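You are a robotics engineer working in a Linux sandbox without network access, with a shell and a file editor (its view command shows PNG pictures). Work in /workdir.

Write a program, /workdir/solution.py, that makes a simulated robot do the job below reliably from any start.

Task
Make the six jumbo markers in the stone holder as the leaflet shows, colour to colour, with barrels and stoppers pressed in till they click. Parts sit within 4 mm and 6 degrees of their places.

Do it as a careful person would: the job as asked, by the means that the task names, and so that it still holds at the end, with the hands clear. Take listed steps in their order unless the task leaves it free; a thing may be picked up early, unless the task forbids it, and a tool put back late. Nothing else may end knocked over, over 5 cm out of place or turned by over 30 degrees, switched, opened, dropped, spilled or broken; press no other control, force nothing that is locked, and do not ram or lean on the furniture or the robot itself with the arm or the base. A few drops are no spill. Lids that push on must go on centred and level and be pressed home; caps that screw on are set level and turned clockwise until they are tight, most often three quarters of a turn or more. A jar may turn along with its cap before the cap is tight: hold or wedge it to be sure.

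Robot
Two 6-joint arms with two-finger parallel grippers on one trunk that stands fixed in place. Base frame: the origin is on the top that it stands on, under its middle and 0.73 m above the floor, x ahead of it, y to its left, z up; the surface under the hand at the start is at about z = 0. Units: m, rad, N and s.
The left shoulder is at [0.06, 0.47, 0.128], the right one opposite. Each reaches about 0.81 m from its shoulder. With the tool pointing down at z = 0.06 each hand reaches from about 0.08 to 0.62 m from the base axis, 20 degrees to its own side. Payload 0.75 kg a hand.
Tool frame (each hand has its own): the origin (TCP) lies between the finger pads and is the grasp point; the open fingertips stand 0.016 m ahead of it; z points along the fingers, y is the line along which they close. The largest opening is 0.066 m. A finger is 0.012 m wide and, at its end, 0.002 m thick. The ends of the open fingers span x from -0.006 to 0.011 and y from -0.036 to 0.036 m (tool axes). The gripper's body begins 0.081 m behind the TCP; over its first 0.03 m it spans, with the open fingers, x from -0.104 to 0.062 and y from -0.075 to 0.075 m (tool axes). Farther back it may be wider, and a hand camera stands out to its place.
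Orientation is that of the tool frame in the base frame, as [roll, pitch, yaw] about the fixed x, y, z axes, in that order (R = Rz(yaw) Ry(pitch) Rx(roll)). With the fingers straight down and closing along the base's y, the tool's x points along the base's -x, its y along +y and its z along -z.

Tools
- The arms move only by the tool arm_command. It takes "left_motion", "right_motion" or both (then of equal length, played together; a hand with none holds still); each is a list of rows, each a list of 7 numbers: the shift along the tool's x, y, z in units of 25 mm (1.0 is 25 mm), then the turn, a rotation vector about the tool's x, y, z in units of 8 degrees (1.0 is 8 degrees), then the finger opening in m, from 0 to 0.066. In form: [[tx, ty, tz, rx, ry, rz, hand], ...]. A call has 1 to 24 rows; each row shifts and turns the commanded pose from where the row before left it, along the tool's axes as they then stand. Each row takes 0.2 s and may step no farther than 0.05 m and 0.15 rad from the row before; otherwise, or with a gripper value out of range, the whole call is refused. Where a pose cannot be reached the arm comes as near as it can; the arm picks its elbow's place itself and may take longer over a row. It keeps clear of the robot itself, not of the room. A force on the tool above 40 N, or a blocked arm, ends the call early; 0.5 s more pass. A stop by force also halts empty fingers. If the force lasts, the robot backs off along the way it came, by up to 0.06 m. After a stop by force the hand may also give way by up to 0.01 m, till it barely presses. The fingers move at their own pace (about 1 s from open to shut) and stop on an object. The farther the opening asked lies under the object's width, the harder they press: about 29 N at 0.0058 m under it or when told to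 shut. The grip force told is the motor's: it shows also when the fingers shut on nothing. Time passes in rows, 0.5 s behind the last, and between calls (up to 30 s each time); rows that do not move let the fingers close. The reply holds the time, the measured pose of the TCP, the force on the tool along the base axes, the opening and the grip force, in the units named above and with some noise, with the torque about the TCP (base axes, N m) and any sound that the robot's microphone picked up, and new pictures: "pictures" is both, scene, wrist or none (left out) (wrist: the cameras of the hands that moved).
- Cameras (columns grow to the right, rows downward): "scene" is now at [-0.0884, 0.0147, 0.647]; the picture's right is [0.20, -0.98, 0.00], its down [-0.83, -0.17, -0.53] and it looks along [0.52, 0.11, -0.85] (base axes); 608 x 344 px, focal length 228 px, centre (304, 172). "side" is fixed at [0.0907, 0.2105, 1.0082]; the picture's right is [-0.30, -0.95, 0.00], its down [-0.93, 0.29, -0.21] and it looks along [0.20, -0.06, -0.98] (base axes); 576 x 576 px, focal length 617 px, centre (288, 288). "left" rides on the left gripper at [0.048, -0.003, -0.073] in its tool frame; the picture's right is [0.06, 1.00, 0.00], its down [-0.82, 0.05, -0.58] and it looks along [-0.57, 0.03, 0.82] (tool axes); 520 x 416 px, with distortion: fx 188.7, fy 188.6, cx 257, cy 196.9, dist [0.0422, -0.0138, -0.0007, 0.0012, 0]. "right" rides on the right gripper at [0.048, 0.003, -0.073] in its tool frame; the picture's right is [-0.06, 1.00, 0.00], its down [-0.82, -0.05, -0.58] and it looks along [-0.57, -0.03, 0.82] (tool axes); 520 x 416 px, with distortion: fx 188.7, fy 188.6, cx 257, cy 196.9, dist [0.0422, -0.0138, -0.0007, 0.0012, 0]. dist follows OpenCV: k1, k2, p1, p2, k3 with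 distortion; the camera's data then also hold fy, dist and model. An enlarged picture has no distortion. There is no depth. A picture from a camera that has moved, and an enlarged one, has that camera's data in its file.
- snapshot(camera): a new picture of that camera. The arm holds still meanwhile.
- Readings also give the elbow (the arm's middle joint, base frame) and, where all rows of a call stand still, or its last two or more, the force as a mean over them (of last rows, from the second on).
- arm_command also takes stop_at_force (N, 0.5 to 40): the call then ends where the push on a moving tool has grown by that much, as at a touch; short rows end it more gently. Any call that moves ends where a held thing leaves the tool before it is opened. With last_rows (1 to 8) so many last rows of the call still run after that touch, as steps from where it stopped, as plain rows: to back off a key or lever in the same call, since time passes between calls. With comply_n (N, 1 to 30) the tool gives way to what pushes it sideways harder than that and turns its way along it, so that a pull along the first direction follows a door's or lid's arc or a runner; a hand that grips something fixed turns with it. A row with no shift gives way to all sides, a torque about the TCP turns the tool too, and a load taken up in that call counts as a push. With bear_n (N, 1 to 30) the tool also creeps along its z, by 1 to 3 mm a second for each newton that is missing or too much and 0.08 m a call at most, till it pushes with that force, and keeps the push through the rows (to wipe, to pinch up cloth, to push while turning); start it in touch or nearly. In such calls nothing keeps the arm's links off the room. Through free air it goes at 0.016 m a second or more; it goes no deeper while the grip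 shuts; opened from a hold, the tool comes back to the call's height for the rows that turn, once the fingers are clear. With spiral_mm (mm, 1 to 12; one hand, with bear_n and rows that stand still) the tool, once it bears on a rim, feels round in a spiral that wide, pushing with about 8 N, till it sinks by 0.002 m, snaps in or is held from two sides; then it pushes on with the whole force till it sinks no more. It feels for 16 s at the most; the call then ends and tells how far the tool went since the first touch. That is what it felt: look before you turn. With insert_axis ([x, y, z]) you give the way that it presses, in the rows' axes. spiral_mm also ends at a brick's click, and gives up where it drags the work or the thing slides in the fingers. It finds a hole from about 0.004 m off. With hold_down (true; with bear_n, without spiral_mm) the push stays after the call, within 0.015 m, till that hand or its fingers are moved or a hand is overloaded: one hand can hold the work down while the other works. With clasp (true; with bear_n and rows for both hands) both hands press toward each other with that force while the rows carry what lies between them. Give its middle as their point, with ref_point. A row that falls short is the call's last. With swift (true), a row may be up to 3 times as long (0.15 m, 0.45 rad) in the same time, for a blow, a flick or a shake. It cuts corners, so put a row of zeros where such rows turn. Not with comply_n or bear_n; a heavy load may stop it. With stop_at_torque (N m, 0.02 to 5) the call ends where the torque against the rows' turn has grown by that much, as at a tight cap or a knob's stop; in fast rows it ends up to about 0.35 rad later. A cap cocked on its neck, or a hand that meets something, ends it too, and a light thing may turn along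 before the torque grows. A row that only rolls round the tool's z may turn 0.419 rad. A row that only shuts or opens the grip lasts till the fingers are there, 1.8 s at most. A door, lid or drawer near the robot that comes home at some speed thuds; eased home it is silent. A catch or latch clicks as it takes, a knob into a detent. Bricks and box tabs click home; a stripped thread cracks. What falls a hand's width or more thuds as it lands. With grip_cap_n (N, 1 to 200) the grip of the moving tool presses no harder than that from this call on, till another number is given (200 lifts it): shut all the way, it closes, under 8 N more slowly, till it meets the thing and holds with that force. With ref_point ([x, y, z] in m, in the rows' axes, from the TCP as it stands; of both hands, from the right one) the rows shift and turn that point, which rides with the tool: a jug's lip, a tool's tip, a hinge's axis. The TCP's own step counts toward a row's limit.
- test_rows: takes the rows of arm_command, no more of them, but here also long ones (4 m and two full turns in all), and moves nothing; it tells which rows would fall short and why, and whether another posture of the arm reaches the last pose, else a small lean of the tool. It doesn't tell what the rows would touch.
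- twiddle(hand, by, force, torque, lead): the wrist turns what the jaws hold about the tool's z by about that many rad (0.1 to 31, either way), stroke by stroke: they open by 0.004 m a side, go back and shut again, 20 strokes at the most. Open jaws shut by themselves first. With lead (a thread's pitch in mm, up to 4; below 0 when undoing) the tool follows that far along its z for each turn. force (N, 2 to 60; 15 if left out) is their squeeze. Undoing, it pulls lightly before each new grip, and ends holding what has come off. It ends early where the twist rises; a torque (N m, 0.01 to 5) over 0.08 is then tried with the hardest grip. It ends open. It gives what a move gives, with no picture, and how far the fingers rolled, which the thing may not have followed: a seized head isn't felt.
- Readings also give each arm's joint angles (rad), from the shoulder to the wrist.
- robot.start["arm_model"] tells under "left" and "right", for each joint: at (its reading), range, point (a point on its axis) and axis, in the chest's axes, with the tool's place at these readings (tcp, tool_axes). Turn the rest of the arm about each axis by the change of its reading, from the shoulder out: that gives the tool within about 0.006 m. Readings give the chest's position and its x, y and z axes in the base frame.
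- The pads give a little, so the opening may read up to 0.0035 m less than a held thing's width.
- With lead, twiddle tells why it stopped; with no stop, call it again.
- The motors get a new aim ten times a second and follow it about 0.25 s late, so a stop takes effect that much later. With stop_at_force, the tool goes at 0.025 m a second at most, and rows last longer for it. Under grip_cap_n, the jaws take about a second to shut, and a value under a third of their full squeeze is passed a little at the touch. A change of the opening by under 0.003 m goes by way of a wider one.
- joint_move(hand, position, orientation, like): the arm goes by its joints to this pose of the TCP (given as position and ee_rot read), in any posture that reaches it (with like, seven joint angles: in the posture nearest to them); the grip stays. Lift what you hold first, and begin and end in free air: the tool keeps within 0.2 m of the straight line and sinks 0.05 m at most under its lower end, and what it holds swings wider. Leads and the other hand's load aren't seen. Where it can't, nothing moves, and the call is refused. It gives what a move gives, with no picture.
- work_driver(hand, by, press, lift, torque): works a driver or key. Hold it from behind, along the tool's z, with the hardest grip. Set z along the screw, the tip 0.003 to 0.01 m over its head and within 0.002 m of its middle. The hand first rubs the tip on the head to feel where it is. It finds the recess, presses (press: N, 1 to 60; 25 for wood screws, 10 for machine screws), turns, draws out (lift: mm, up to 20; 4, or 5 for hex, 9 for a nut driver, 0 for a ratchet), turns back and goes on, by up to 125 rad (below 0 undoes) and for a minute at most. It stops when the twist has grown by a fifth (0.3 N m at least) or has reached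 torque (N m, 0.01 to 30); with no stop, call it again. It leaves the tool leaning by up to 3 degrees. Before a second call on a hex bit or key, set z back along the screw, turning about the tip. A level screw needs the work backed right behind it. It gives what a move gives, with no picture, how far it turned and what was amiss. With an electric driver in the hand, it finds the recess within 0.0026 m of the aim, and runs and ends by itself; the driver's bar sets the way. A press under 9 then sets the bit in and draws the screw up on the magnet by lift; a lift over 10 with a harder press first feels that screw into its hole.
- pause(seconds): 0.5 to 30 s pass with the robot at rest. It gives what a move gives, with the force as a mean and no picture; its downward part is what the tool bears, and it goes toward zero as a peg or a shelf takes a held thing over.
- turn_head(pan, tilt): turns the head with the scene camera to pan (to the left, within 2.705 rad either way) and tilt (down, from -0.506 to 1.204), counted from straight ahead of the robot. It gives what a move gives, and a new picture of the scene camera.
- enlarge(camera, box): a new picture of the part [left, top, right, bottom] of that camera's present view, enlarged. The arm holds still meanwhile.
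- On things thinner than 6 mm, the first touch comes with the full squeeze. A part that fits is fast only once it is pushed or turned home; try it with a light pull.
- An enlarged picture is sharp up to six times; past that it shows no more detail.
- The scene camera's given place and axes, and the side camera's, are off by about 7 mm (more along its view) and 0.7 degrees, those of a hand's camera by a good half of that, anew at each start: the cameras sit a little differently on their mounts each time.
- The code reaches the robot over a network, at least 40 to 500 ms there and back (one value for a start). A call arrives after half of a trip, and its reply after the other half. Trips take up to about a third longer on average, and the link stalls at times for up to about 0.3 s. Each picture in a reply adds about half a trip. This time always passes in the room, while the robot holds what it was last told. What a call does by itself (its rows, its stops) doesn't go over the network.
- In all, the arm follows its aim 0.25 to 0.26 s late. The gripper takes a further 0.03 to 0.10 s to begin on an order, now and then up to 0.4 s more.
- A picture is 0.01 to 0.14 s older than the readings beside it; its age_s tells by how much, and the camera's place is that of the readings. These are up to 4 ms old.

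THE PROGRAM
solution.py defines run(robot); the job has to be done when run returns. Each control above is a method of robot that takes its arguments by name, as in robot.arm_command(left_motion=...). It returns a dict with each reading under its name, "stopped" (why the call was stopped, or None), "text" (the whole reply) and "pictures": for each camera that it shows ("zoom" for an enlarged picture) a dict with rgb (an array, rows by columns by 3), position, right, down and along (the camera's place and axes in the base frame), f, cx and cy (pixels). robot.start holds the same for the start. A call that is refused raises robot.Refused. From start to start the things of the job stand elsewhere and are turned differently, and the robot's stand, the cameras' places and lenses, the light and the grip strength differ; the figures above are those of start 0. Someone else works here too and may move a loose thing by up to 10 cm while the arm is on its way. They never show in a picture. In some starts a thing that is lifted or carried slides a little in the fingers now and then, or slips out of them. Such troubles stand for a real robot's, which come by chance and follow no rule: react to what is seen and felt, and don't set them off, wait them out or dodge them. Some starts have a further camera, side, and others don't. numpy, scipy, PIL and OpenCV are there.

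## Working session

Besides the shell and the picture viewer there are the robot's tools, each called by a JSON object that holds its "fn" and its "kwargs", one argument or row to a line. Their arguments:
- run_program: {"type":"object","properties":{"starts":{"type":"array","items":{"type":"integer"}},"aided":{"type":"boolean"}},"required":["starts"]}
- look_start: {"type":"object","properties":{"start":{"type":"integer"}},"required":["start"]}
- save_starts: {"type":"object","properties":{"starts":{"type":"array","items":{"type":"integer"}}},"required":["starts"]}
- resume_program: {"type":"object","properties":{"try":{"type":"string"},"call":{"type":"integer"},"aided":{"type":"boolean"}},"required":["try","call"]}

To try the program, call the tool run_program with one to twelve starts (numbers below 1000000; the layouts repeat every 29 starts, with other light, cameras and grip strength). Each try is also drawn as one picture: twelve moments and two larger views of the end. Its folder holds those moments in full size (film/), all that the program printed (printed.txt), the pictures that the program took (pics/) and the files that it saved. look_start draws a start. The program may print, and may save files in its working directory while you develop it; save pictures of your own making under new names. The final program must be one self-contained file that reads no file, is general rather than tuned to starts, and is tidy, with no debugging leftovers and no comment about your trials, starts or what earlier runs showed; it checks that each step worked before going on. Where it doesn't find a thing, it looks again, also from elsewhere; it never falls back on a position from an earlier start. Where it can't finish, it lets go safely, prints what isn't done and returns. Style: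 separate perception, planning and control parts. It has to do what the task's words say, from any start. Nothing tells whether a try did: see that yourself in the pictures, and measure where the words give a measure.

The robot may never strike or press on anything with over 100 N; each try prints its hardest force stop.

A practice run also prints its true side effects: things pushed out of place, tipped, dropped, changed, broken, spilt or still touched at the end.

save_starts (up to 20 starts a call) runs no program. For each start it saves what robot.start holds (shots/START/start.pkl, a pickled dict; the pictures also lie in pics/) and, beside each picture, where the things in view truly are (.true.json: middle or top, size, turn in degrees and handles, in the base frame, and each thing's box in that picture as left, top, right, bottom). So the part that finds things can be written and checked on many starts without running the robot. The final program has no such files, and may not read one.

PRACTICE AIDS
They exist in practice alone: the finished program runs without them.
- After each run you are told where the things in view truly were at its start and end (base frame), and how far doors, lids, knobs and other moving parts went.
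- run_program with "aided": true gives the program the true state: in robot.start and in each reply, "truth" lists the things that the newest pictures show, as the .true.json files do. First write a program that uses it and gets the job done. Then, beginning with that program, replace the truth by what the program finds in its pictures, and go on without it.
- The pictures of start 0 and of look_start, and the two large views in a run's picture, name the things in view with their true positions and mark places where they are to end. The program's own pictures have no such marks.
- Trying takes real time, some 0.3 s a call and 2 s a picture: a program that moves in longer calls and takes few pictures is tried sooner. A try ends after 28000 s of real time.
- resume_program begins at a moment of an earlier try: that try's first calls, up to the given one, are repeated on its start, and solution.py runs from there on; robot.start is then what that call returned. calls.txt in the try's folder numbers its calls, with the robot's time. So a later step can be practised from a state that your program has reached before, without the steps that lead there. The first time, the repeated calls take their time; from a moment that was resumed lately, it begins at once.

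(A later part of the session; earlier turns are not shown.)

```bash
cd /workdir; cat src/d2_eye.py src/f_arm.py
```

```text
# ======================================================================================
# Perception: a hand's camera
# ======================================================================================

class Eye:
    """Takes a hand's pictures and knows where its camera sits in the grip's frame."""

    def __init__(self, robot, side):
        self.robot, self.side, self.mount = robot, side, None

    def enlarged(self, zoom, top=0.0):
        raw = self.robot.start["pictures"][self.side]
        height, width = np.array(raw["rgb"].shape[:2]) / zoom
        box = [raw["cx"] - width / 2, top * height, raw["cx"] + width / 2, (top + 1) * height]
        return View(self.robot.enlarge(camera=self.side, box=[float(x) for x in box])["pictures"]["zoom"])

    def calibrate(self, grip, opening):
        """Find the camera's place from the open fingertips; return whether they showed clearly."""
        view = self.enlarged(2.2, 0.4)
        fit = fit_mount(view, grip.inverse() @ view.stated, opening)
        self.mount = fit.camera
        shown_fit("mount", view, fit, self.mount.p * 1000)  # DEV
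        return fit.share() > 0.75

    def look(self, world, grip, opening, zoom=1.8):
        view = self.enlarged(zoom)
        mask_fingers(view, self.mount, opening)
        return CloseLook(world, view, self.mount, grip)


class CloseLook:
    """What one picture from a hand's camera tells about the hand, the part in it and the things before it."""

    def __init__(self, world, view, mount, grip):
        self.world, self.view, self.mount = world, view, mount
        self.camera = grip @ mount
        self.held = []      # the shape in the fingers, with its pose in the grip's frame
        self.located = 0.0  # how surely a block has told where the camera is, from 0 to 1

    @property
    def grip(self):
        return self.camera @ self.mount.inverse()

    def hiding(self, camera):
        return [(shape, camera @ self.mount.inverse() @ in_hand) for shape, in_hand in self.held]

    def block_outline(self, block, camera, but=None):
        things = [thing for thing in self.world.with_parts(block) if thing is not but]
        return world_outline(self.view, camera, self.world, things, self.hiding(camera))

    def locate(self, block, span, but=None):
        """Find the camera's true pose from a block that is within span of where it should show."""
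        def outline_from(camera):
            return self.block_outline(block, camera, but)

        def plausible(fit):
            jump = self.grip.inverse() @ fit.camera @ self.mount.inverse()
            return norm(jump.p) < span + 0.003 and norm(rotvec_of(jump.R)) < 0.05 + 5 * span

        shifts = lattice((span, span / 12), (span, span / 12), (span / 2, span / 6))
        shift, _ = best_shift(self.view, self.camera, outline_from(self.camera), shifts)
        fits = [fit_camera(self.view, start, outline_from, (span / 2, span), (12, 8, 5, 3, 2, 2),
                           prior=self.camera, play=block.leaning)
                for start in [self.camera] + [self.camera.shifted(-shift)] * bool(norm(shift) > 0.002)]
        fit = max(fits, key=lambda fit: fit.worth() - 1000 * (not plausible(fit)))
        shown_fit("locate " + block.name, self.view, fit, (fit.camera.p - self.camera.p) * 1000, np.degrees(rotvec_of(fit.camera.R @ self.camera.R.T)), int(plausible(fit)))  # DEV
        if plausible(fit) and fit.share() > 0.45 and fit.count() > 20 + 750 * span:
            self.camera, self.located = fit.camera, min(fit.count() / 200, 1.0)
        return self.located > 0

    def should_show(self, block):
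        return len(self.block_outline(block, self.camera)) > 120

    def fit_near(self, part, pose, span, slack, foot=None):
        """Fit a part whose top is within span of this pose's. With a foot, it stands in a hole and leans about that point."""
        def shown(outline):
            return visible(self.view, self.camera, self.world, outline, part, self.hiding(self.camera))

        outline = part_outline(self.view, self.camera, part, pose)
        outline = outline[shown(outline) & (outline.points[:, 2] > pose.p[2] - 0.03)]
        shift, _ = best_shift(self.view, self.camera, outline, lattice((span, 0.001), (span, 0.001), (0.002, 0.002)), 0.0015)
        if foot is None:
            pivot, moved = pose(part.shape.tip / 2), pose.shifted(shift)
        else:
            pivot, moved = foot, pose.turned(turn_onto(pose.p - foot, pose.p + shift - foot), foot)
        fits = [fit_part(self.view, self.camera, part, start, slack, pivot, shown) for start in (pose, moved)]
        return max(fits, key=lambda entry: entry[1].count())

    def fit_standing(self, part, pose, span):
        if part.hole is None:
            return self.fit_near(part, pose, span, (0.003, 0.003, 0.002, 0.01, 0.01, 0.1))
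        foot = part.block.hole(part.hole, part.block.rim - FOOT)
        return self.fit_near(part, pose, span, (0.0006, 0.0006, 0.0002, 0.02, 0.02, 0.001), foot)

    def measure(self, part, span, least_share=0.45):
        """The true pose of a part that is within span of where it is thought to be, or None if it does not show there."""
        found, fit = self.fit_standing(part, part.pose, span)
        shown_fit("measure " + part.name, self.view, fit, (found.p - part.pose.p) * 1000, found.axis)  # DEV
        return found if fit.share() > least_share and fit.count() > 20 else None

    def shows_bore(self, host):
        """Whether nothing stands out of a cap or barrel."""
        _, fit = self.fit_standing(host, host.pose, 0.004)
        rim = fit.matched[fit.outline.kinds == DARK]
        note("  bore", host.name, rim.sum(), len(rim))  # DEV
        return rim.sum() > 0.6 * len(rim) + 2

    def measure_held(self, part, in_hand, settled):
        """A held part's pose in the grip's frame, or None if it does not show.

        It may have slid or swung between the pads, and a stopper may have stood on its head. The last pose only
        gives way to a clearly better one, the more so once it is settled: right over its hole, the part is hard
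        to tell from what it goes into.
        """
        view, mount = self.view, self.mount

        def shown(outline):
            lost = against_own_paint(self.camera.p, outline.moved(self.grip), self.world.located(), 0.001)
            return view.shows(mount, outline.points) & ~(lost & settled)

        def fitted(pose, slack=(0.003, 0.001, 0.003, 0.01, 0.03 if part.shape is STOPPER else 0.06, 0.01)):
            return fit_part(view, mount, part, pose, slack, PINCH, shown)

        def worth(pose, fit):
            between_pads = norm(np.cross(pose.p - PINCH, pose.axis)) < part.shape.radius + 0.002
            return fit.worth() - 25 * norm(np.cross(pose.axis, in_hand.axis)) - 1000 * (not between_pads)

        def swung(angle):
            pose = in_hand.turned(turn([0.0, angle, 0.0]), PINCH)
            outline = part_outline(view, mount, part, pose)
            along = np.column_stack([np.cross([0.0, 1.0, 0.0], pose.axis), [0.0, 1.0, 0.0], pose.axis])
            shifts = lattice((0.006, 0.001), (0.0, 1.0), (0.016, 0.001)) @ along.T
            shift, score = best_shift(view, mount, outline[shown(outline)], shifts, 0.001)
            return score, pose.shifted(shift)

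        pose, fit = fitted(in_hand, (1e-5, 1e-4)) if settled else fitted(in_hand)
        shown_fit("held kept " + part.name, view, fit, pose.p * 1000, np.degrees(slant_of(pose)), pose(part.shape.tip) * 1000)  # DEV
        if fit.share() < (0.55 if settled else 0.85):
            bands = list(np.radians(np.arange(-50, 55, 3)).reshape(7, -1))
            bands += [np.radians(np.arange(165, 196, 5))] * (part.shape is STOPPER and not settled)
            tries = [fitted(max(map(swung, band), key=lambda entry: entry[0])[1]) for band in bands]
            moved, moved_fit = fitted(max(tries, key=lambda entry: worth(*entry))[0])
            shown_fit("held moved " + part.name, view, moved_fit, moved.p * 1000, np.degrees(slant_of(moved)), moved(part.shape.tip) * 1000)  # DEV
            if worth(moved, moved_fit) > worth(pose, fit) + 6:
                pose, fit = moved, moved_fit
        if fit.merit() < 0.35:
            return None
        self.held = [(part.shape, pose)]
        silhouette = cv2.convexHull(view.pixels(mount, fit.outline.points).astype(np.int32))
        cv2.fillConvexPoly(view.paints[part.colour], silhouette, 0.0)  # so that it is not taken for its cap or barrel
        return pose

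    def shows_core(self, barrel):
        """Whether a barrel holds its core: the core's top is lighter than the wall above it, an empty bore darker."""
        pose = self.measure(barrel, 0.004) or barrel.pose
        eye, mouth = pose.inverse()(self.camera.p), lattice((0.0056, 0.0004), (0.0056, 0.0004), (0.0, 1.0))
        mouth = mouth[norm(mouth, axis=1) < 0.0056]
        off_axis = norm((mouth + (mouth - eye) * (FITTED_TOP[BARREL] - FITTED_TOP[CORE]) / eye[2]) * LEVEL, axis=1)
        light = self.view.lookup(self.view.value, self.view.pixels(self.camera, pose(mouth)))
        top, wall = light[off_axis < 0.0055], light[(off_axis > 0.0072) & (off_axis < 0.0105)]
        note("  core?", len(top), len(wall), np.median(top) / np.median(wall))  # DEV
        return min(len(top), len(wall)) > 10 and bool(np.median(top) > 0.9 * np.median(wall))

    def search_seat(self, part):
        """The pose of a part that stands loosely in its own cap or barrel, or None."""
        seat, tries = self.world.final_seat(part), []
        for depth in np.arange(seat.depth, 0.0, -0.003):
            pose = seat.pose.shifted((seat.depth - depth) * seat.pose.axis)
            tries.append(self.fit_near(part, pose, 0.15 * part.shape.length, (0.0006, 0.0006, 0.002, 0.1, 0.1, 0.001),
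                                       seat.host.pose.p))
        pose, fit = max(tries, key=lambda entry: entry[1].merit())
        shown_fit("in seat " + part.name, self.view, fit, (pose.p - seat.pose.p) * 1000, pose.axis)  # DEV
        return pose if fit.merit() > 0.6 else None

    def search(self, part, near=None):
        return Survey(self.world, self.view, self.camera).find_loose(part, near)


# ======================================================================================
# Control: one arm
# ======================================================================================

FULLY_OPEN = 0.066
TOUCH = 6.0  # N: a growth of the force that the joints' friction does not explain


def line(a, b, stride):
    """Poses from a (left out) to b, no farther apart than one row may step."""
    rotation = rotvec_of(b.R @ a.R.T)
    count = int(max(1, np.ceil(norm(b.p - a.p) / stride), np.ceil(norm(rotation) / 0.14)))
    return [Pose(a.p + share * (b.p - a.p), turn(share * rotation) @ a.R) for share in np.arange(1, count + 1) / count]


class Arm:
    """Moves one arm and keeps its readings."""

    def __init__(self, robot, side):
        self.robot, self.side = robot, side
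        chest = Pose(robot.start["chest position"], np.transpose(robot.start["chest axes"]))
        self.linkage = Linkage(chest(np.array(robot.start["arm_model"][side]["point"][1])))
        self.clicks = 0       # those that were heard, less those that were heard to come undone
        self.read(robot.start)
        self.aim = self.tool  # where the rows have left the commanded pose
        self.asked_opening = FULLY_OPEN
        self.drag = 3.0       # the upward force that friction shows on the way down

    def read(self, reply):
        self.tool = Pose(reply[f"{self.side}_position"],
                         Rotation.from_euler("xyz", reply[f"{self.side}_ee_rot"]).as_matrix())
        self.force = np.array(reply[f"{self.side}_ft_force"])
        self.opening = reply[f"{self.side}_grip_width"]
        self.clicks += reply["text"].count("snap") - reply["text"].count("pop")

    @property
    def grip(self):
        return self.linkage.grip(self.tool)

    @property
    def push(self):
        """How hard the hand presses down on something."""
        return self.force[2] - self.drag

    def command(self, *aims, stride=0.045):
        """Lead the commanded pose through these tool poses."""
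        rows = []
        for aim in aims:
            for pose in line(self.aim, aim, stride):
                step = self.aim.inverse() @ pose
                rows.append(np.r_[step.p / 0.025, rotvec_of(step.R) / np.radians(8), self.asked_opening].tolist())
                self.aim = pose
        for first in range(0, len(rows), 24):
            reply = self.robot.arm_command(**{f"{self.side}_motion": rows[first:first + 24]})
            self.read(reply)
            trace(self, rows, reply)  # DEV
            if reply["stopped"] or "out of reach" in reply["text"]:
                self.aim = self.tool
                raise Trouble(f"the {self.side} arm stopped: {reply['stopped'] or 'out of reach'}")

    def shift(self, by, stride=0.045):
        self.command(self.aim.shifted(by), stride=stride)

    def set_opening(self, opening):
        if opening != self.asked_opening:
            self.asked_opening = float(min(opening, FULLY_OPEN))
            self.command(self.aim)

    def nudge(self, by, twist, about):
        """Shift the commanded pose, and turn it about this point of the grip's frame."""
        self.command(self.aim.turned(turn(twist), self.tool(about)).shifted(by))

    def lead(self):
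        """The commanded pose, with its height counted from the measured one."""
        return self.aim.shifted(-self.tool.p * UP)

    def relax(self, lead):
        """Gently stop pressing, so that the hand does not jump when the fingers open: go back to the lead before the touch."""
        self.command(lead.shifted(self.tool.p * UP), stride=0.004)

    def follow(self, legs):
        """Go along a route, coming to rest after each leg so that no corner is cut."""
        for leg in legs:
            tools = self.linkage.tool(leg)
            self.command(*(tools[i] for i in range(1, len(tools.p))))

    def lower(self, goal, point, tolerance):
        """Bring the grip down to its goal pose, steering so that this point of its frame comes out right.

        The joints' friction keeps the path straight only while they turn one way, so a miss is
        mended by rising and coming down again.
        """
        for attempt in range(4):
            forces = []
            for _ in range(16):
                miss = goal(point) - self.grip(point)
                sideways, height = miss * LEVEL, -miss[2]
                if height < 0.0012:
                    break
                twist = rotvec_of(goal.R @ self.grip.R.T)
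                gain = 0.5 if norm(sideways) < 0.001 else 0.9
                self.nudge(gain * sideways - np.clip(0.55 * height, 0.002, 0.02) * UP,
                           twist * (height > 0.012 and norm(twist) > 0.012), point)
                if self.push > TOUCH:
                    raise Trouble(f"the {self.side} hand met something on its way down")
                forces.append(self.force[2])
            if len(forces) > 2:
                self.drag = max(np.median(forces[-3:]), 2.0)
            note("  lowered", attempt, miss * 1000)  # DEV
            if norm(sideways) < tolerance * (1 + 0.25 * attempt) or attempt == 3:
                return
            self.shift(0.024 * UP + 0.5 * sideways)

    def touch_down(self, farthest, step, force):
        """Go down in steps till the hand presses with this force, then stop pressing."""
        lead = self.lead()
        for _ in range(round(farthest / step)):
            if self.push > force:
                break
            lead = self.lead() if self.push < 1.0 else lead
            self.shift(-step * UP)
        self.relax(lead)

    def draw_up(self, height):
        """Rise on a straight line. As the joints' friction changes sides, the hand would swing toward the shoulder."""
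        start = self.tool.p
        self.shift(0.003 * unit((start - self.linkage.shoulder) * LEVEL) + 0.014 * UP)
        for _ in range(8):
            if self.tool.p[2] > start[2] + height:
                break
            self.shift(0.7 * (start - self.tool.p) * LEVEL + 0.012 * UP)
```

```bash
cd /workdir; cat src/g_hand.py src/h_job.py
```

```text
# ======================================================================================
# Control: taking and setting parts by sight and feel
# ======================================================================================

NEAR = 0.008          # the gap at the last look
DRAW = 0.033          # the straight rise that frees a part from its hole
HARDEST_PRESS = 22.0  # N
# How far a hand may be from where it is thought to be: at first, after a move across the table, and after a look.
UNSURE, FORETOLD, SEEN = 0.04, 0.016, 0.006


class Replan(Exception):
    """A close look or a touch shows that the plan for this move has to be made anew."""


class Hand:
    """An arm with its camera and the part that it holds."""

    def __init__(self, arm, eye, planner):
        self.arm, self.eye, self.planner, self.world = arm, eye, planner, planner.world
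        self.side = arm.side
        self.held = self.in_hand = None
        self.parked = self.calibrated = False
        self.oriented = False  # whether the last block that it looked for was in its place
        self.doubt = UNSURE

    # ---------------------------------------------------------------- moving about

    def hull(self):
        hull = gripper_hull(max(self.arm.opening, self.arm.asked_opening))
        return np.vstack([hull, part_hull(self.held.shape, self.in_hand)]) if self.held else hull

    def go(self, grip):
        self.parked = False
        self.arm.follow(self.planner.route(self.side, self.arm.grip, grip, self.hull()))

    def go_near(self, grip):
        self.arm.linkage.expect(grip)
        self.doubt = FORETOLD if self.oriented else UNSURE
        self.go(self.planner.vantage(self.side, grip, self.hull()))

    def park(self, ahead=0.335):
        """Wait at the arm's own side, out of the way of the other arm and of the head's view."""
        if not self.parked:
            if not self.holding() and self.arm.asked_opening == 0.0:
                self.arm.set_opening(self.arm.opening + 0.012)
            self.go_near(Pose((ahead, self.arm.linkage.shoulder[1], 0.25), attitude([np.sin(0.5), 0.0, -np.cos(0.5)])))
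            self.parked = True

    def holding(self):
        """Whether the fingers still have the held part between them."""
        if self.held and self.arm.opening < 2 * self.held.shape.radius - 0.006:
            self.held.lose(self.arm.grip.p)
            self.held = None
        return self.held is not None

    def check_hold(self):
        part = self.held
        if not self.holding():
            raise Trouble(f"the {part.name} has left the {self.side} hand")

    # ---------------------------------------------------------------- looking

    def calibrate(self):
        """Find the camera's place by the fingertips, against another background if they do not show well."""
        for ahead in (0.335, 0.27, 0.4):
            if self.calibrated or self.held:
                return
            self.parked &= ahead == 0.335
            self.park(ahead)
            self.arm.set_opening(FULLY_OPEN)
            self.calibrated = self.eye.calibrate(self.arm.grip, self.arm.opening)

    def look(self, block, settled=False, but=None):
        """Take a picture, measure the held part in it, and set the arm's readings right by a block if that shows."""
        look = self.eye.look(self.world, self.arm.grip, self.arm.opening)
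        dump_look(self, look, block, self.doubt, settled)  # DEV
        if self.held:
            self.check_hold()
            in_hand = look.measure_held(self.held, self.in_hand, settled)
            if in_hand is None:
                raise Replan
            self.in_hand = in_hand
        if block and look.locate(block, self.doubt, but):
            self.arm.linkage.correct(self.arm.tool, look.grip, look.located)
            self.oriented, self.doubt = True, SEEN
            note("  offset", self.side, self.arm.linkage.offset * 1000, np.degrees(rotvec_of(self.arm.linkage.grip_in_tool.R)))  # DEV
        elif block and look.should_show(block):
            self.oriented = False
            raise Trouble(f"the {block.name} is not where it was")
        return look

    def look_from(self, spot, distance):
        """A look down at a spot with open fingers."""
        self.arm.asked_opening = FULLY_OPEN
        self.go_near(self.planner.pointing_at(self.side, spot, distance, 0.2))
        return self.look(self.world.block_beside(spot))

    def refind(self, part, first=False):
        """Bring a part's pose up to date with a look; a loose one is sought farther if need be."""
        in_hole = part.block or self.world.in_seat(part)
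        look = self.look(part.block or self.world.block_beside(part.pose.p))
        pose = None if first and not in_hole else look.measure(part, self.doubt, 0.45 if in_hole else 0.8)
        if not pose and not in_hole:
            pose = look.search(part, part.pose.p)
        if not pose:
            part.doubt_place()
            raise Trouble(f"the {part.name} is not where it was")
        error = (part.pose(part.shape.tip / 2) - pose(part.shape.tip / 2)) * LEVEL
        if not look.located and norm(error) < self.doubt:  # the part is then the best landmark for what stands beside it
            self.arm.linkage.offset += error
            self.doubt, pose = SEEN, pose.shifted(error)
        part.put(pose, part.block, part.hole)

    # ---------------------------------------------------------------- taking

    def take(self, part, grip):
        """Take a part by this grip pose and draw it out of its hole."""
        arm, shape, planned = self.arm, part.shape, part.pose
        lift = clearing_lift(shape, planned, grip.inverse() @ planned)

        def goal(gap=-lift):
            pose = part.pose
            if angle_between(pose.axis, planned.axis) > 0.25 or norm(pose.p - planned.p) > 0.025:
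                raise Replan
            swing = np.eye(3) if part.upright else turn_onto(planned.axis, pose.axis)
            return grip.turned(swing, planned.p).shifted(pose.p - planned.p + (lift + gap) * UP)

        if not (self.oriented or part.block):
            self.look_from(self.world.block_beside(planned.p, np.inf).pose.p, 0.2)
        arm.asked_opening = working_opening(shape)
        self.go_near(goal(HOVER))
        self.refind(part, first=True)
        self.go(goal(HOVER - 0.006))
        self.refind(part)
        if not (part.block or self.world.in_seat(part)):
            (grip, room), planned = self.planner.eased(self.side, part, goal()), part.pose
            if room < least_room(part) - 0.001:
                raise Replan
        arm.lower(goal(NEAR - 0.006), PINCH, 0.003)
        self.refind(part)
        arm.lower(goal(), PINCH, 0.0025)
        arm.set_opening(0.0)
        if abs(arm.opening - 2 * shape.radius + 0.0015) > 0.003:
            arm.set_opening(working_opening(shape))
            raise Trouble(f"the fingers did not close on the {part.name}")
        found = arm.grip.inverse() @ part.pose
        self.held, self.in_hand = part, Pose(found.p * (1, 0, 1), attitude(unit(found.axis * (1, 0, 1))))
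        note("  took", part.name, found.p * 1000, np.degrees(slant_of(found)), found.axis)  # DEV
        by_block = self.world.block_beside(part.pose.p, 0.03)
        part.put(None)
        if by_block:
            arm.draw_up(DRAW)

    # ---------------------------------------------------------------- setting

    def put(self, grip, seat):
        """Set the held part into a seat, with the hand turned about as in this grip pose."""
        arm, part = self.arm, self.held

        def goal(gap):
            pose = self.world.final_seat(part).pose if seat.host else seat.pose
            swing = turn_onto(grip.R @ self.in_hand.axis, pose.axis)
            if norm(rotvec_of(swing)) > 0.2:
                raise Replan
            R = swing @ grip.R
            return Pose(pose.p - R @ self.in_hand.p + (seat.depth + gap) * (pose.axis if seat.depth else UP), R)

        def sight(settled=False):
            look = self.look(seat.block, settled)
            if look.located and seat.host and seat.host.shape is BARREL:
                seat.host.put(look.measure(seat.host, 0.003) or seat.host.pose, seat.block, seat.hole)

        self.go_near(goal(HOVER).shifted(-0.05 * grip.axis * LEVEL))  # from farther back, more of the block shows
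        self.look(seat.block)
        self.go(goal(HOVER))
        sight()
        if not seat.depth:
            arm.lower(goal(0.012), PINCH, 0.004)
            arm.touch_down(0.03, 0.002, 2.5)
            return self.settle_in(seat)
        if self.doubt > SEEN:
            raise Replan
        arm.lower(goal(NEAR), self.in_hand(part.shape.tip), 0.002)
        sight(settled=True)
        arm.lower(goal(0.0015), self.in_hand(part.shape.tip), 0.0008 if part.shape is STOPPER else 0.0015)
        start = goal(0.0) @ self.in_hand
        if self.click_in(start, seat) if part.shape.clicks and seat.host else self.insert(start, seat):
            self.settle_in(seat)
        else:
            arm.draw_up(DRAW)

    def insert(self, start, seat, to_click=False):
        """Lead the held part down from the mouth of its hole, where it has the start pose; whether it arrives.

        The soft joints give way under the push, which each step makes up for.
        """
        arm, shape, clicks = self.arm, self.held.shape, self.arm.clicks
        pinch, lead, facing = -pinch_of(self.in_hand) * UP, arm.lead(), arm.grip.R
        for _ in range(40):
            self.check_hold()
            pose = arm.grip @ self.in_hand
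            depth = (start.p - pose.p) @ start.axis
            note("  depth", round(depth * 1000, 1), "push", round(arm.push, 1), "tip", (pose(shape.tip) - start(shape.tip)) * 1000, "top", (pose.p - start.p) * 1000)  # DEV
            allowed = HARDEST_PRESS if to_click and depth > 0.5 * seat.depth else TOUCH
            if arm.clicks > clicks or arm.push > allowed or depth > seat.depth + (0.008 if to_click else -0.003):
                break
            steered = shape.tip + (pinch - shape.tip) * np.clip(depth / 0.015, 0.0, 1.0)
            sideways = (start(steered - depth * UP) - pose(steered)) * LEVEL
            step, pressing = 0.003 if shape is STOPPER or depth < 0.002 else 0.005, arm.push > 2.5
            lead = lead if pressing else arm.lead()
            arm.nudge((0.9 if pressing else 0.5) * sideways - step * start.axis,
                      0.8 * pressing * rotvec_of(facing @ arm.grip.R.T), PINCH)
        arrived = arm.clicks > clicks if to_click else depth > seat.depth - 0.003
        arm.relax(lead)
        return arrived

    def click_in(self, start, seat):
        """Press the held part in till it clicks, and again if that comes undone as the hand relaxes or opens."""
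        arm, clicks = self.arm, self.arm.clicks
        for _ in range(4):
            if not self.insert(start, seat, to_click=True):
                break
            if arm.clicks > clicks:
                arm.set_opening(working_opening(self.held.shape))
            if arm.clicks > clicks:
                return True
            arm.set_opening(0.0)
        return False

    def release(self, lift):
        """Open the fingers and rise."""
        shape, self.held = self.held.shape, None
        self.arm.set_opening(working_opening(shape))
        self.arm.shift(lift * UP)

    def settle_in(self, seat):
        """Let go of the held part in its seat, rise and see that it is there."""
        part, shape, host, clicks = self.held, self.held.shape, seat.host, self.arm.clicks
        self.check_hold()
        part.fitted = host is not None
        if host and shape is not CORE:
            part.put(host.pose.shifted((FITTED_TOP[shape] - FITTED_TOP[host.shape]) * host.pose.axis), seat.block, seat.hole)
        elif seat.block and not host:
            part.stand_in(seat.block, seat.hole, RACKED_TOP[shape])
        elif not host:
            part.put(seat.pose)
        self.release(clearing_lift(shape, seat.pose, self.in_hand) + 0.03)
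        if not host:
            return
        look = self.look(seat.block, but=part)
        topmost = host if shape is CORE else part
        pose = look.measure(topmost, SEEN)
        if self.arm.clicks < clicks or not pose or (shape is CORE and not look.shows_bore(host)):
            part.lose(seat.pose.p)
            raise Trouble(f"the {part.name} does not show in its place")
        topmost.put(pose, seat.block, seat.hole)
        note("  SEATED", part.name, topmost.local.p * 1000, topmost.local.axis)  # DEV

    def lay_down(self):
        """Set the held part on the table by feel alone."""
        part = self.held
        spot = min(self.planner.free_spots(part), key=lambda spot: norm(spot - self.arm.linkage.shoulder),
                   default=self.arm.grip.p * LEVEL)
        self.go_near(self.planner.pointing_at(self.side, spot + (part.shape.length + 0.02) * UP, 0.0, 0.6))
        self.arm.touch_down(self.arm.grip.p[2] + 0.01, 0.005, 3.0)
        part.lose(spot)
        self.release(0.06)


# ======================================================================================
# Control: the whole job
# ======================================================================================

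MOVES_PER_PART = 16
SEARCHES_PER_PART = 2


class Job:
    def __init__(self, robot):
        self.robot, self.world = robot, World()
        arms = [Arm(robot, side) for side in ("left", "right")]
        self.planner = Planner(self.world, {arm.side: arm.linkage for arm in arms})
        self.hands = {arm.side: Hand(arm, Eye(robot, arm.side), self.planner) for arm in arms}
        self.surveyed = False  # whether the last survey can still be trusted

    def survey(self):
        for hand in sorted(self.hands.values(), key=lambda hand: hand.parked):
            hand.park()
            hand.calibrate()
        view = overview(self.robot)
        dump_survey(self, view)  # DEV
        Survey(self.world, view, view.stated).update([hand.held for hand in self.hands.values() if hand.holding()])
        self.surveyed = True

    def use(self, side):
        for hand in self.hands.values():
            if hand.side != side:
                hand.park()
        return self.hands[side]

    def spare_clicks(self):
        """How many more clicks have been heard, and not been undone, than the fitted parts account for."""
        return (sum(hand.arm.clicks for hand in self.hands.values())
                - sum(part.fitted and part.shape.clicks for part in self.world.parts.values()))

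    def seek(self, part):
        """Look with the hands' cameras for a part that the head does not see: in its marker, then all over the table."""
        host = self.world.host(part)
        note("SEEK", part.name, part.last_seen)  # DEV
        look = self.use(self.planner.nearer_side(host.pose.p)).look_from(host.pose.p, part.shape.length / 2 + 0.03)
        if not look.shows_bore(host):
            part.put(look.search_seat(part))
            if part.local and part.shape.clicks and self.spare_clicks() > 0:
                part.put(part.pose, host.block, host.hole)
                part.fitted = True
        elif part.shape is CORE:
            part.fitted = look.shows_core(host)
        for tried, spot in enumerate(self.planner.search_spots(part)):
            if part.fitted or part.local:
                break
            look = self.use(self.planner.nearer_side(spot)).look_from(spot, 0.18)
            part.put(look.search(part, None if tried else spot))
        return part.fitted or part.local is not None

    def carry(self, hand, seat):
        """Bring the held part into a seat, or if that fails, set it down somewhere."""
        part, shunned = hand.held, []
        for attempt in range(7):
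            move = self.planner.plan_held(hand.side, part, hand.in_hand, [seat], shunned) if seat and attempt < 4 else None
            if not move:
                for seats in self.planner.interim_seats(part):
                    move = move or self.planner.plan_held(hand.side, part, hand.in_hand, seats, shunned)
            if not move:
                break
            note("PUT", part.name, hand.side, round(move.cost, 1), "final" if move.seat.host else move.seat.pose.p)  # DEV
            with suppress(Replan):
                hand.put(move.grip, move.seat)
            if not hand.held:
                return
            note("REPLAN put")  # DEV
            shunned += [move.grip] * (attempt > 0)
        hand.lay_down()
        self.surveyed = False

    def fit(self, part):
        """Bring one part into its marker, looking anew at the whole table after anything untoward."""
        shunned, searches = {side: [] for side in self.hands}, 0
        for _ in range(MOVES_PER_PART):
            taking = None
            try:
                if not self.surveyed:
                    self.survey()
                hand = next((hand for hand in self.hands.values() if hand.holding()), None)
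                if not (hand or part.local or part.fitted or self.seek(part)):
                    print(f"the {part.name} is nowhere in sight")
                    self.surveyed, searches = False, searches + 1
                    if searches == SEARCHES_PER_PART:
                        return
                    continue
                if part.fitted:
                    return
                seat = self.world.final_seat(part)
                if not hand:
                    taking = self.planner.plan(part, shunned)
                    if not taking:
                        print(f"there is no way to take the {part.name} where it seems to be; looking again")
                        note("NOWAY", part.name, part.pose.p, part.pose.axis)  # DEV
                        self.surveyed = not part.block  # a loose part is then sought from close by
                        part.doubt_place()
                        continue
                    note("TAKE", part.name, taking.side, round(taking.cost, 1), part.pose.p, part.pose.axis)  # DEV
                    hand, seat = self.use(taking.side), taking.seat
                    hand.take(part, taking.grip)
                    taking = None
                if hand.held:
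                    self.carry(hand, seat)
            except Replan:
                note("REPLAN take")  # DEV
            except (Trouble, ValueError, self.robot.Refused) as trouble:
                note("TROUBLE", trouble, "" if isinstance(trouble, Trouble) else traceback.format_exc())  # DEV
                print(f"{trouble}; looking again")
                dev_limit()  # DEV
                self.surveyed = False
                if taking:
                    shunned[taking.side].append(taking.grip)
        self.clear_hands()

    def clear_hands(self):
        """Set down what is still held, and take both hands away from the work."""
        for hand in sorted(self.hands.values(), key=lambda hand: hand.parked):
            for attempt in range(3):
                with suppress(Trouble):
                    if hand.holding():
                        self.carry(hand, None) if attempt == 0 else hand.lay_down()
                    hand.park()

    def work(self):
        for shape in (BARREL, CORE, STOPPER):
            self.surveyed = False
            for colour in 2 * list(range(6)):  # a part that has failed gets a second turn
                part = self.world.parts[shape, colour]
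                if self.world.is_due(part):
                    self.fit(part)
        self.clear_hands()


def run(robot):
    robot = watched(robot)  # DEV
    job = Job(robot)
    try:
        job.work()
    finally:
        saveall()  # DEV
        missing = [part.name for part in job.world.parts.values() if not part.fitted]
        print("Not fitted: " + ", ".join(missing) if missing else "All six markers are made.")
```

```bash
cd /workdir; cat src/e_plan.py
```

```text
# ======================================================================================
# Planning: the arm, the grasp and the way
# ======================================================================================

UPPER_ARM, FOREARM, WRIST_TO_TCP = 0.306, 0.300, 0.200
REACH = 0.590               # of the wrist from the shoulder, a little short of the stretched arm
WRIST_PITCH = (0.32, 2.08)  # clear of the straight wrist and of the joint's stop
WRIST_ROLL = 2.6
LENS = np.array([0.046, 0.0, -0.074])
HOVER = 0.035               # the gap at which a hand first looks at what it is to take or enter
SPINS = turn(np.radians(np.arange(0, 360, 10))[:, None] * UP)
SLANTS = np.radians([-140, -125, -110, -90, -70, -55, -30, -15, 0, 10, 18, 26, 34, 42, 49, 55, 61, 75, 90, 110, 125, 140])
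BEST_SLANT = {BARREL: 0.35, CORE: 0.55, STOPPER: 0.5}
RELAY_COST = 3.0            # of setting a part down and taking it again
LEEWAY = 0.003              # how far off its middle a loose part may be gripped, to keep the fingers off its neighbour


class Linkage:
    """An arm's geometry, and how its grip truly lies from where the readings put the TCP.

    A posture is the arm's heading, the slopes of upper arm and forearm and the wrist's roll, pitch and roll.
    """

    def __init__(self, shoulder):
        self.shoulder = shoulder
        self.offset, self.grip_in_tool = np.zeros(3), Pose((0.0029, 0.0, 0.0008))
        self.sightings = []  # each a sensitivity and the error that was seen, scaled by how sure that is

    def grip(self, tool):
        return (tool @ self.grip_in_tool).shifted(self.offset)

    def tool(self, grip):
        return grip.shifted(-self.offset) @ self.grip_in_tool.inverse()

    def sensitivity(self, grip):
        """How the grip shifts and turns with likely errors of the joints, of the world's frame and of its own origin."""
        _, (elbow,), (wrist,) = self.frames(self.postures(grip[None])[0])
        across, forearm = unit(np.cross(UP, wrist - self.shoulder)), unit(wrist - elbow)
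        hinges = [(self.shoulder, 0.01 * UP), (self.shoulder, 0.01 * across), (elbow, 0.01 * across),
                  (wrist, 0.04 * forearm), (wrist, 0.04 * unit(np.cross(forearm, grip.axis))), (wrist, 0.05 * grip.axis)]
        hinges += [(MIDDLE, 0.01 * axis) for axis in np.eye(3)]
        return np.transpose([np.r_[np.cross(axis, grip.p - point), axis] for point, axis in hinges]
                            + [np.r_[shift, 0, 0, 0] for shift in (*0.01 * np.eye(3), *0.003 * grip.R.T)])

    def correct(self, tool, grip, weight):
        """Take in that the grip was seen at this pose while the readings gave that tool pose."""
        self.grip_in_tool.R = tool.R.T @ grip.R
        self.offset = grip.p - tool(self.grip_in_tool.p)
        error = np.r_[self.offset, rotvec_of(grip.R @ tool.R.T)]
        self.sightings.append(np.c_[self.sensitivity(grip), error] * weight / np.repeat([[0.0015], [0.007]], 3, axis=0))

    def expect(self, grip):
        """Take on the error that the sightings so far foretell near this grip pose."""
        if self.sightings:
            rows = np.vstack(self.sightings[-40:])
            ways, seen = rows[:, :-1], rows[:, -1]
            error = self.sensitivity(grip) @ np.linalg.solve(ways.T @ ways + np.eye(ways.shape[1]), ways.T @ seen)
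            self.offset, self.grip_in_tool.R = error[:3], turn(grip.R.T @ error[3:])

    @staticmethod
    def forearm_frames(heading, slope):
        return Rotation.from_euler("ZY", np.c_[heading, np.pi / 2 - slope])

    def postures(self, grips):
        """The nearest postures within the arm's limits, and the strain in each (infinite where it falls short)."""
        tools = self.tool(grips)
        x, y, height = (tools.p - WRIST_TO_TCP * tools.axis - self.shoulder).T
        wanted = norm([x, y, height], axis=0)
        span = np.clip(wanted, 0.16, REACH)
        slope, heading = np.arcsin(np.clip(height / span, -1, 1)), np.arctan2(y, x)
        upper = slope + np.arccos((UPPER_ARM ** 2 + span ** 2 - FOREARM ** 2) / (2 * UPPER_ARM * span))
        fore = slope - np.arccos((FOREARM ** 2 + span ** 2 - UPPER_ARM ** 2) / (2 * FOREARM * span))
        wrist = self.forearm_frames(heading, fore).as_matrix().swapaxes(1, 2) @ tools.R
        roll, spin = np.arctan2(wrist[:, 1, 2], wrist[:, 0, 2]), np.arctan2(wrist[:, 2, 1], -wrist[:, 2, 0])
        pitch = np.arccos(np.clip(wrist[:, 2, 2], -1, 1))
        allowed = np.clip(pitch, *WRIST_PITCH)
        strain = (1.5 * excess(span, 0.49, REACH) + excess(pitch, 0.7, WRIST_PITCH[0]) + excess(pitch, 1.85, WRIST_PITCH[1])
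                  + excess(np.hypot(x, y), 0.14, 0.07) + 0.2 * roll ** 2 + 0.1 * spin ** 2)
        short = (span != wanted) | (pitch != allowed) | (abs(roll) > 2.0) | (abs(spin) > WRIST_ROLL) | (abs(heading) > 2.0)
        return np.c_[heading, upper, fore, roll, allowed, spin], np.where(short, np.inf, strain)

    def frames(self, postures):
        """The grip's pose, the elbow and the wrist in each posture."""
        heading, upper, fore = postures.T[:3]
        forearm = self.forearm_frames(heading, fore)
        elbow = self.shoulder + UPPER_ARM * self.forearm_frames(heading, upper).apply(UP)
        wrist = elbow + FOREARM * forearm.apply(UP)
        R = (forearm * Rotation.from_euler("ZYZ", postures[:, 3:])).as_matrix()
        return self.grip(Pose(wrist + WRIST_TO_TCP * R[..., 2], R)), elbow, wrist


def excess(value, harmless, limit):
    """A cost that grows from 0 at a harmless value to 1 at the limit."""
    return np.maximum((value - harmless) / (limit - harmless), 0.0) ** 2


def gripper_hull(*openings):
    """Points on the gripper in the grip's frame, each with the room that it needs as a fourth column."""
    points = []
    for back in (0.0, 0.006, 0.012, 0.02, 0.028, 0.038, 0.048, 0.06, 0.075):
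        grown = min(back, 0.06)
        half, thickness = max(0.006, 0.005 + 0.38 * grown), 0.002 + 0.43 * grown
        points += [(x, side * (opening / 2 + y), TIP - back, 0.0015 + 0.08 * back) for side in (-1, 1)
                   for opening in openings for x in np.linspace(-half, half, 3) for y in (0.0, thickness)]
    for box in (((-0.021, 0.021), (-0.075, 0.075), (-0.098, -0.073)),    # the fingers' rail
                ((0.038, 0.061), (-0.012, 0.012), (-0.095, -0.072)),     # the hand's camera
                ((-0.107, -0.06), (-0.025, 0.025), (-0.115, -0.092)),    # the bracket opposite
                ((-0.125, -0.04), (-0.025, 0.025), (-0.14, -0.12))):
        xs, ys, zs = (np.linspace(low, high, 1 + int(np.ceil((high - low) / 0.025))) for low, high in box)
        points += [(x, y, z, 0.009) for x in xs for y in ys for z in zs]
    return np.array(points + [(0.0, 0.0, z, 0.048) for z in (-0.14, -0.17, -0.2)])


def part_hull(shape, pose):
    heights = np.arange(0.005, shape.length, 0.008)
    return np.c_[pose(-heights[:, None] * UP), np.full(len(heights), shape.radius)]


class Obstacles:
    """All that an arm must keep clear of, as boxes with their upright edges rounded."""

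    def __init__(self, world, linkages, but=()):
        self.solids = []
        for part in world.located():
            if part not in but:
                radius, length = part.shape.radius, part.shape.length
                self.add(part.pose @ Pose(-length / 2 * UP), (radius, radius, length / 2), radius)
        for block in world.blocks():
            self.add(block.pose @ Pose(block.size[2] / 2 * UP), np.array(block.size) / 2, 0.0)
        self.add(Pose((-0.1, 0.0, 0.66)), (0.1, 0.1, 0.09), 0.1)   # the head
        self.add(Pose((-0.07, 0.0, 0.0)), (0.115, 0.045, 0.7), 0.045)  # its pole, which leans back
        self.add(Pose(), (0.07, 0.07, 0.03), 0.07)                 # the pole's foot
        for linkage in linkages:
            self.add(Pose(linkage.shoulder * LEVEL), (0.075, 0.075, 0.16), 0.075)
            self.add(Pose(linkage.shoulder * LEVEL), (0.105, 0.105, 0.02), 0.105)
        if world.leaflet is not None:
            left, right = world.leaflet
            back = unit(np.cross(left - right, UP))
            sheet = Pose((left + right) / 2, attitude(np.cos(0.4) * UP + np.sin(0.4) * back))
            self.add(sheet @ Pose((0.1, 0.0, 0.1)), (0.1, norm(left - right) / 2 + 0.01, 0.2), 0.0)

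    def add(self, pose, half, rounding):
        self.solids.append((pose, np.array(half) - rounding * LEVEL, rounding))

    def distance(self, points, most=0.1):
        """How far each point is from the nearest solid, up to most."""
        flat = points.reshape(-1, 3)
        nearest = np.full(len(flat), most)
        x, y, z = (np.ascontiguousarray(c) for c in flat.T)
        for pose, half, rounding in self.solids:
            low, high = (pose.p + sign * (abs(pose.R) @ half + rounding + most) for sign in (-1, 1))
            near = np.flatnonzero((x > low[0]) & (x < high[0]) & (y > low[1]) & (y < high[1]) & (z < high[2]))
            a, b, c = (abs((flat[near] - pose.p) @ pose.R) - half).T
            side = np.hypot(np.maximum(a, 0), np.maximum(b, 0)) + np.minimum(np.maximum(a, b), 0) - rounding
            gap = np.hypot(np.maximum(side, 0), np.maximum(c, 0)) + np.minimum(np.maximum(side, c), 0)
            nearest[near] = np.minimum(nearest[near], gap)
        return nearest.reshape(points.shape[:-1])

    def clearance(self, linkage, postures, hull):
        """The least room to spare round the hand and the forearm in each posture."""
        grips, elbow, wrist = linkage.frames(postures)
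        hand = hull[:, :3] @ grips.R.swapaxes(1, 2) + grips.p[:, None]
        forearm = wrist[:, None] + np.linspace(0.1, 1, 7)[:, None] * (elbow - wrist)[:, None]
        return np.minimum((np.minimum(self.distance(hand, 0.085), hand[..., 2] + 0.004) - hull[:, 3]).min(1),
                          self.distance(forearm).min(1) - 0.055)


def working_opening(shape):
    return 2 * shape.radius + 0.015


def holds(shape):
    """The ways to hold a part, as its poses in the grip's frame: each depth of pinch with each slant."""
    R = np.tile(turn((np.pi + SLANTS)[:, None] * [0.0, 1.0, 0.0]), (len(shape.pinches), 1, 1))
    return Pose(PINCH + np.repeat(shape.pinches, len(SLANTS))[:, None] * R[..., 2], R)


def slant_of(in_hand):
    """The angle between the fingers and the part's axis; above 0, its tip lies on the camera's side."""
    return np.arctan2(-in_hand.axis[..., 0], -in_hand.axis[..., 2])


def pinch_of(in_hand):
    return ((in_hand.p - PINCH) * in_hand.axis).sum(-1)


def clearing_lift(shape, pose, in_hand):
    """How far the hand must rise from gripping a part till the fingertips are clear of it."""
    return 0.006 + pinch_of(in_hand) * max(pose.axis[2], 0.0) + shape.radius * norm(pose.axis[:2])


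def least_room(part):
    """The room that a grip must leave. The more often a part could not be had, the more of the margin is given up."""
    return -0.001 * min(1 + len(part.not_at), 4)


@dataclass
class Move:
    """A plan to take a part with one arm and set it into a seat."""
    cost: float
    side: str
    grip: Pose
    seat: Seat


class Planner:
    def __init__(self, world, linkages):
        self.world, self.linkages = world, linkages

    def obstacles(self, *but):
        return Obstacles(self.world, self.linkages.values(), but)

    def best_grips(self, side, part, pose, in_hand, rise, host=None, shunned=(), asides=(0.0,)):
        """For each way of holding a part at this pose: the cost of the best grip pose, and that pose.

        The hand has to be able to come straight down from rise above, and to see the part on the way.
        It may keep aside by any of these distances along its x. Grips like the shunned ones cost more.
        """
        linkage, obstacles, count = self.linkages[side], self.obstacles(part, host), len(in_hand.p)
        spun = Pose(np.tile(pose.p, (len(SPINS), 1)), attitude(pose.axis) @ SPINS)
        ways, spins = np.divmod(np.arange(count * len(SPINS)), len(SPINS))
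        grips, rises = spun[spins] @ in_hand[ways].inverse(), (rise + np.zeros(count))[ways, None] * UP
        cost = np.where((grips.axis[:, 2] < -0.42) & (abs(grips.R[:, 2, 1]) < 0.15), 0.0, np.inf)
        lever = abs(pinch_of(in_hand) - part.shape.length / 2) * norm(pose.axis[:2])  # its weight would turn it in the pads
        cost += 3.0 * excess(lever, 0.03, 0.05)[ways]
        for other in shunned:
            cost += 2.0 * np.exp(-(norm(grips.R - other.R, axis=(1, 2)) / 0.6) ** 2)
        hull = gripper_hull(2 * part.shape.radius, working_opening(part.shape))
        for share, weight in ((0.0, 1.0), (1.0, 0.3), (0.5, 0.0)):
            live = np.flatnonzero(np.isfinite(cost))
            if not len(live):
                break
            postures, strain = linkage.postures(grips[live].shifted(share * rises[live]))
            fine = np.isfinite(strain)
            room = np.full(len(live), -1.0)
            if fine.any():
                room[fine] = np.max([obstacles.clearance(linkage, postures[fine], hull + (aside, 0, 0, 0)) - abs(aside) / 4
                                     for aside in asides], axis=0)
            cramp = 1.5 * excess(room, 0.01, 0.0) + excess(room, 0.001, 0.0)
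            cost[live] += np.where(room < least_room(part), np.inf, weight * np.where(fine, strain, 0) + cramp)
        live = np.flatnonzero(np.isfinite(cost))
        watched = host.pose.p - 0.008 * UP if host else grips[live](PINCH)
        sight = watched + np.linspace(0.1, 0.8, 12)[:, None, None] * (grips[live](LENS) + rises[live] / 2 - watched)
        cost[live] += 2.0 * (obstacles.distance(sight, 0.01).min(0) < 0.003)
        best = cost.reshape(count, -1).argmin(1) + np.arange(count) * len(SPINS)
        return cost[best], grips[best]

    def setting_grips(self, side, part, seat, in_hand, shunned=()):
        """Like best_grips, for setting a part into a seat. The camera has to see its tip and the hole."""
        cost, grips = self.best_grips(side, part, seat.pose, in_hand, seat.depth + HOVER, seat.host, shunned)
        slant, sight = slant_of(in_hand), in_hand(part.shape.tip - HOVER * UP) - LENS
        cost = cost + excess(abs(slant), 0.3, 0.0)
        if seat.depth:
            cost = (cost + ((slant - BEST_SLANT[part.shape]) / 0.4) ** 2 + 6 * excess(slant, 0.3, 0.0)
                    + 4 * excess(np.arctan2(sight[:, 0], sight[:, 2]), 0.1, 0.18)
                    + 0.6 * np.searchsorted((0.025, 0.06), pinch_of(in_hand)))
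        return np.where(cost < 30.0, cost, np.inf), grips

    def free_spots(self, part):
        """A few bare spots of the table with room for a part, between the arms if possible."""
        spots = self.world.bare_spots
        spots = spots[self.obstacles(part).distance(spots, 0.2) > 0.045 + part.shape.length / 2]
        spots = spots[np.argsort(norm(spots - MIDDLE, axis=1))]
        chosen = []
        for spot in spots:
            if len(chosen) < 8 and all(norm(spot - other) > 0.07 for other in chosen):
                chosen.append(spot)
        return chosen

    def interim_seats(self, part):
        """Places to set a part down on the way: first those where it stands, then those where it lies."""
        spots = self.free_spots(part)
        upright = [Seat(resting(STOPPER, spot, axis)) for axis in (UP, -UP) for spot in spots if part.shape is STOPPER]
        lying = [Seat(resting(part.shape, spot, axis)) for spot in spots for axis in level_directions(8)]
        return self.world.rack_seats(part) + upright, lying

    def plan(self, part, shunned):
        """The best move that brings a part into its marker, or to where the next move can; None if there is none.

        shunned lists the grips that have failed, for each arm.
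        """
        sides, final, ways = list(self.linkages), self.world.final_seat(part), holds(part.shape)
        rise = clearing_lift(part.shape, part.pose, ways) + HOVER
        host, asides = final.host if self.world.in_seat(part) else None, (0.0,) if part.block else (0.0, LEEWAY, -LEEWAY)
        taking = {side: self.best_grips(side, part, part.pose, ways, rise, host, shunned[side], asides) for side in sides}
        fitting = {side: self.setting_grips(side, part, final, ways)[0] for side in sides}

        def move_to(seat, setting, further):
            total = np.array([taking[side][0] + setting[side] for side in sides])
            arm, way = np.unravel_index(total.argmin(), total.shape)
            return Move(total.min() + further, sides[arm], taking[sides[arm]][1][way], seat)

        best = move_to(final, fitting, 0.0)
        least = min(taking[side][0].min() for side in sides) + min(fitting[side].min() for side in sides) + RELAY_COST
        for seats in self.interim_seats(part):
            for seat in seats:
                if best.cost <= least + 1.0:
                    break
                setting = {side: self.setting_grips(side, part, seat, ways)[0] for side in sides}
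                further = min((setting[side] + fitting[side]).min() for side in sides) + RELAY_COST
                best = min(best, move_to(seat, setting, further), key=lambda move: move.cost)
            least += 3.0
        return best if np.isfinite(best.cost) else None

    def eased(self, side, part, grip):
        """A grip on a loose part, shifted and turned a little where that gives the fingers more room; and that room."""
        linkage, steps = self.linkages[side], lattice((1.0, 0.5), (1.0, 0.5))
        turned = Pose(R=turn(0.1 * steps[:, :1] * UP) @ grip.R)
        grips = turned.shifted(grip(PINCH) - turned(PINCH) + LEEWAY * steps[:, 1:] * grip.R[:, 0])
        postures, strain = linkage.postures(grips)
        hull = gripper_hull(2 * part.shape.radius, working_opening(part.shape))
        room = np.where(np.isfinite(strain), self.obstacles(part).clearance(linkage, postures, hull), -1.0)
        best = np.argmax(np.minimum(room, 0.005) - 0.0005 * norm(steps, axis=1))
        note("  eased", steps[best], room[best] * 1000, room[len(room) // 2] * 1000)  # DEV
        return grips[best], room[best]

    def plan_held(self, side, part, in_hand, seats, shunned=()):
        """The best move into one of these seats for a part as it is held, or None."""
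        options = [(*self.setting_grips(side, part, seat, in_hand[None], shunned), seat) for seat in seats]
        return min((Move(cost[0], side, grips[0], seat) for cost, grips, seat in options if np.isfinite(cost[0])),
                   key=lambda move: move.cost, default=None)

    def pointing_at(self, side, spot, distance, tilt):
        """The grip pose that points at a spot from this far, tilted away from the arm's shoulder."""
        outward = unit((spot - self.linkages[side].shoulder) * LEVEL)
        axis = np.sin(tilt) * outward - np.cos(tilt) * UP
        return Pose(spot - distance * axis, attitude(axis))

    def nearer_side(self, spot):
        return min(self.linkages, key=lambda side: norm(spot - self.linkages[side].shoulder))

    def search_spots(self, part):
        """Spots from which to look over the whole table: first one arm's and the nearest to where a part was."""
        first = self.nearer_side(part.last_seen)
        spots = lattice((0.18, 0.18), (0.54, 0.18), (0.0, 1.0)) + (0.22, 0.0, 0.0)
        spots = [spot for spot in spots if all(norm((spot - arm.shoulder) * LEVEL) > 0.17 for arm in self.linkages.values())]
        return sorted([part.last_seen * LEVEL] + spots,
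                      key=lambda spot: norm(spot - part.last_seen) + (self.nearer_side(spot) != first))

    def vantage(self, side, grip, hull):
        """A pose not far back along the fingers that has plenty of room all round."""
        linkage, distances = self.linkages[side], np.arange(0.015, 0.3, 0.02)
        postures, _ = linkage.postures(grip.shifted(-distances[:, None] * grip.axis))
        room = self.obstacles().clearance(linkage, postures, hull)
        return linkage.frames(postures)[0][np.argmax(np.minimum(room, 0.03) - 0.05 * distances)]

    def route(self, side, start, goal, hull):
        """The grip's poses along the lowest clear way from start to goal, in three legs: up, across and down."""
        linkage, obstacles, best = self.linkages[side], self.obstacles(), None
        for extra in np.arange(0.0, 0.2, 0.025):
            height = max(start.p[2], goal.p[2]) + extra
            up, down = (linkage.postures(end.shifted(np.linspace(
                0.0, height - end.p[2], 2 + int((height - end.p[2]) / 0.03))[:, None] * UP))[0] for end in (start, goal))
            legs = [up, np.linspace(up[-1], down[-1], 2 + int(abs(up[-1] - down[-1]).max() / 0.07)), down[::-1]]
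            postures = np.vstack(legs)
            places = linkage.frames(postures)[0].p
            aside = np.minimum(*(norm((places - end.p) * LEVEL, axis=1) for end in (start, goal)))
            spare = obstacles.clearance(linkage, postures, hull) - np.minimum(aside, 0.025)
            spare = spare[aside > 0.002].min(initial=0.0)
            if best is None or spare > best[0] + 0.002:
                best = spare, legs
            if spare >= 0.0:
                break
        return [linkage.frames(leg)[0] for leg in best[1] if abs(leg[-1] - leg[0]).max() > 0.003]
```

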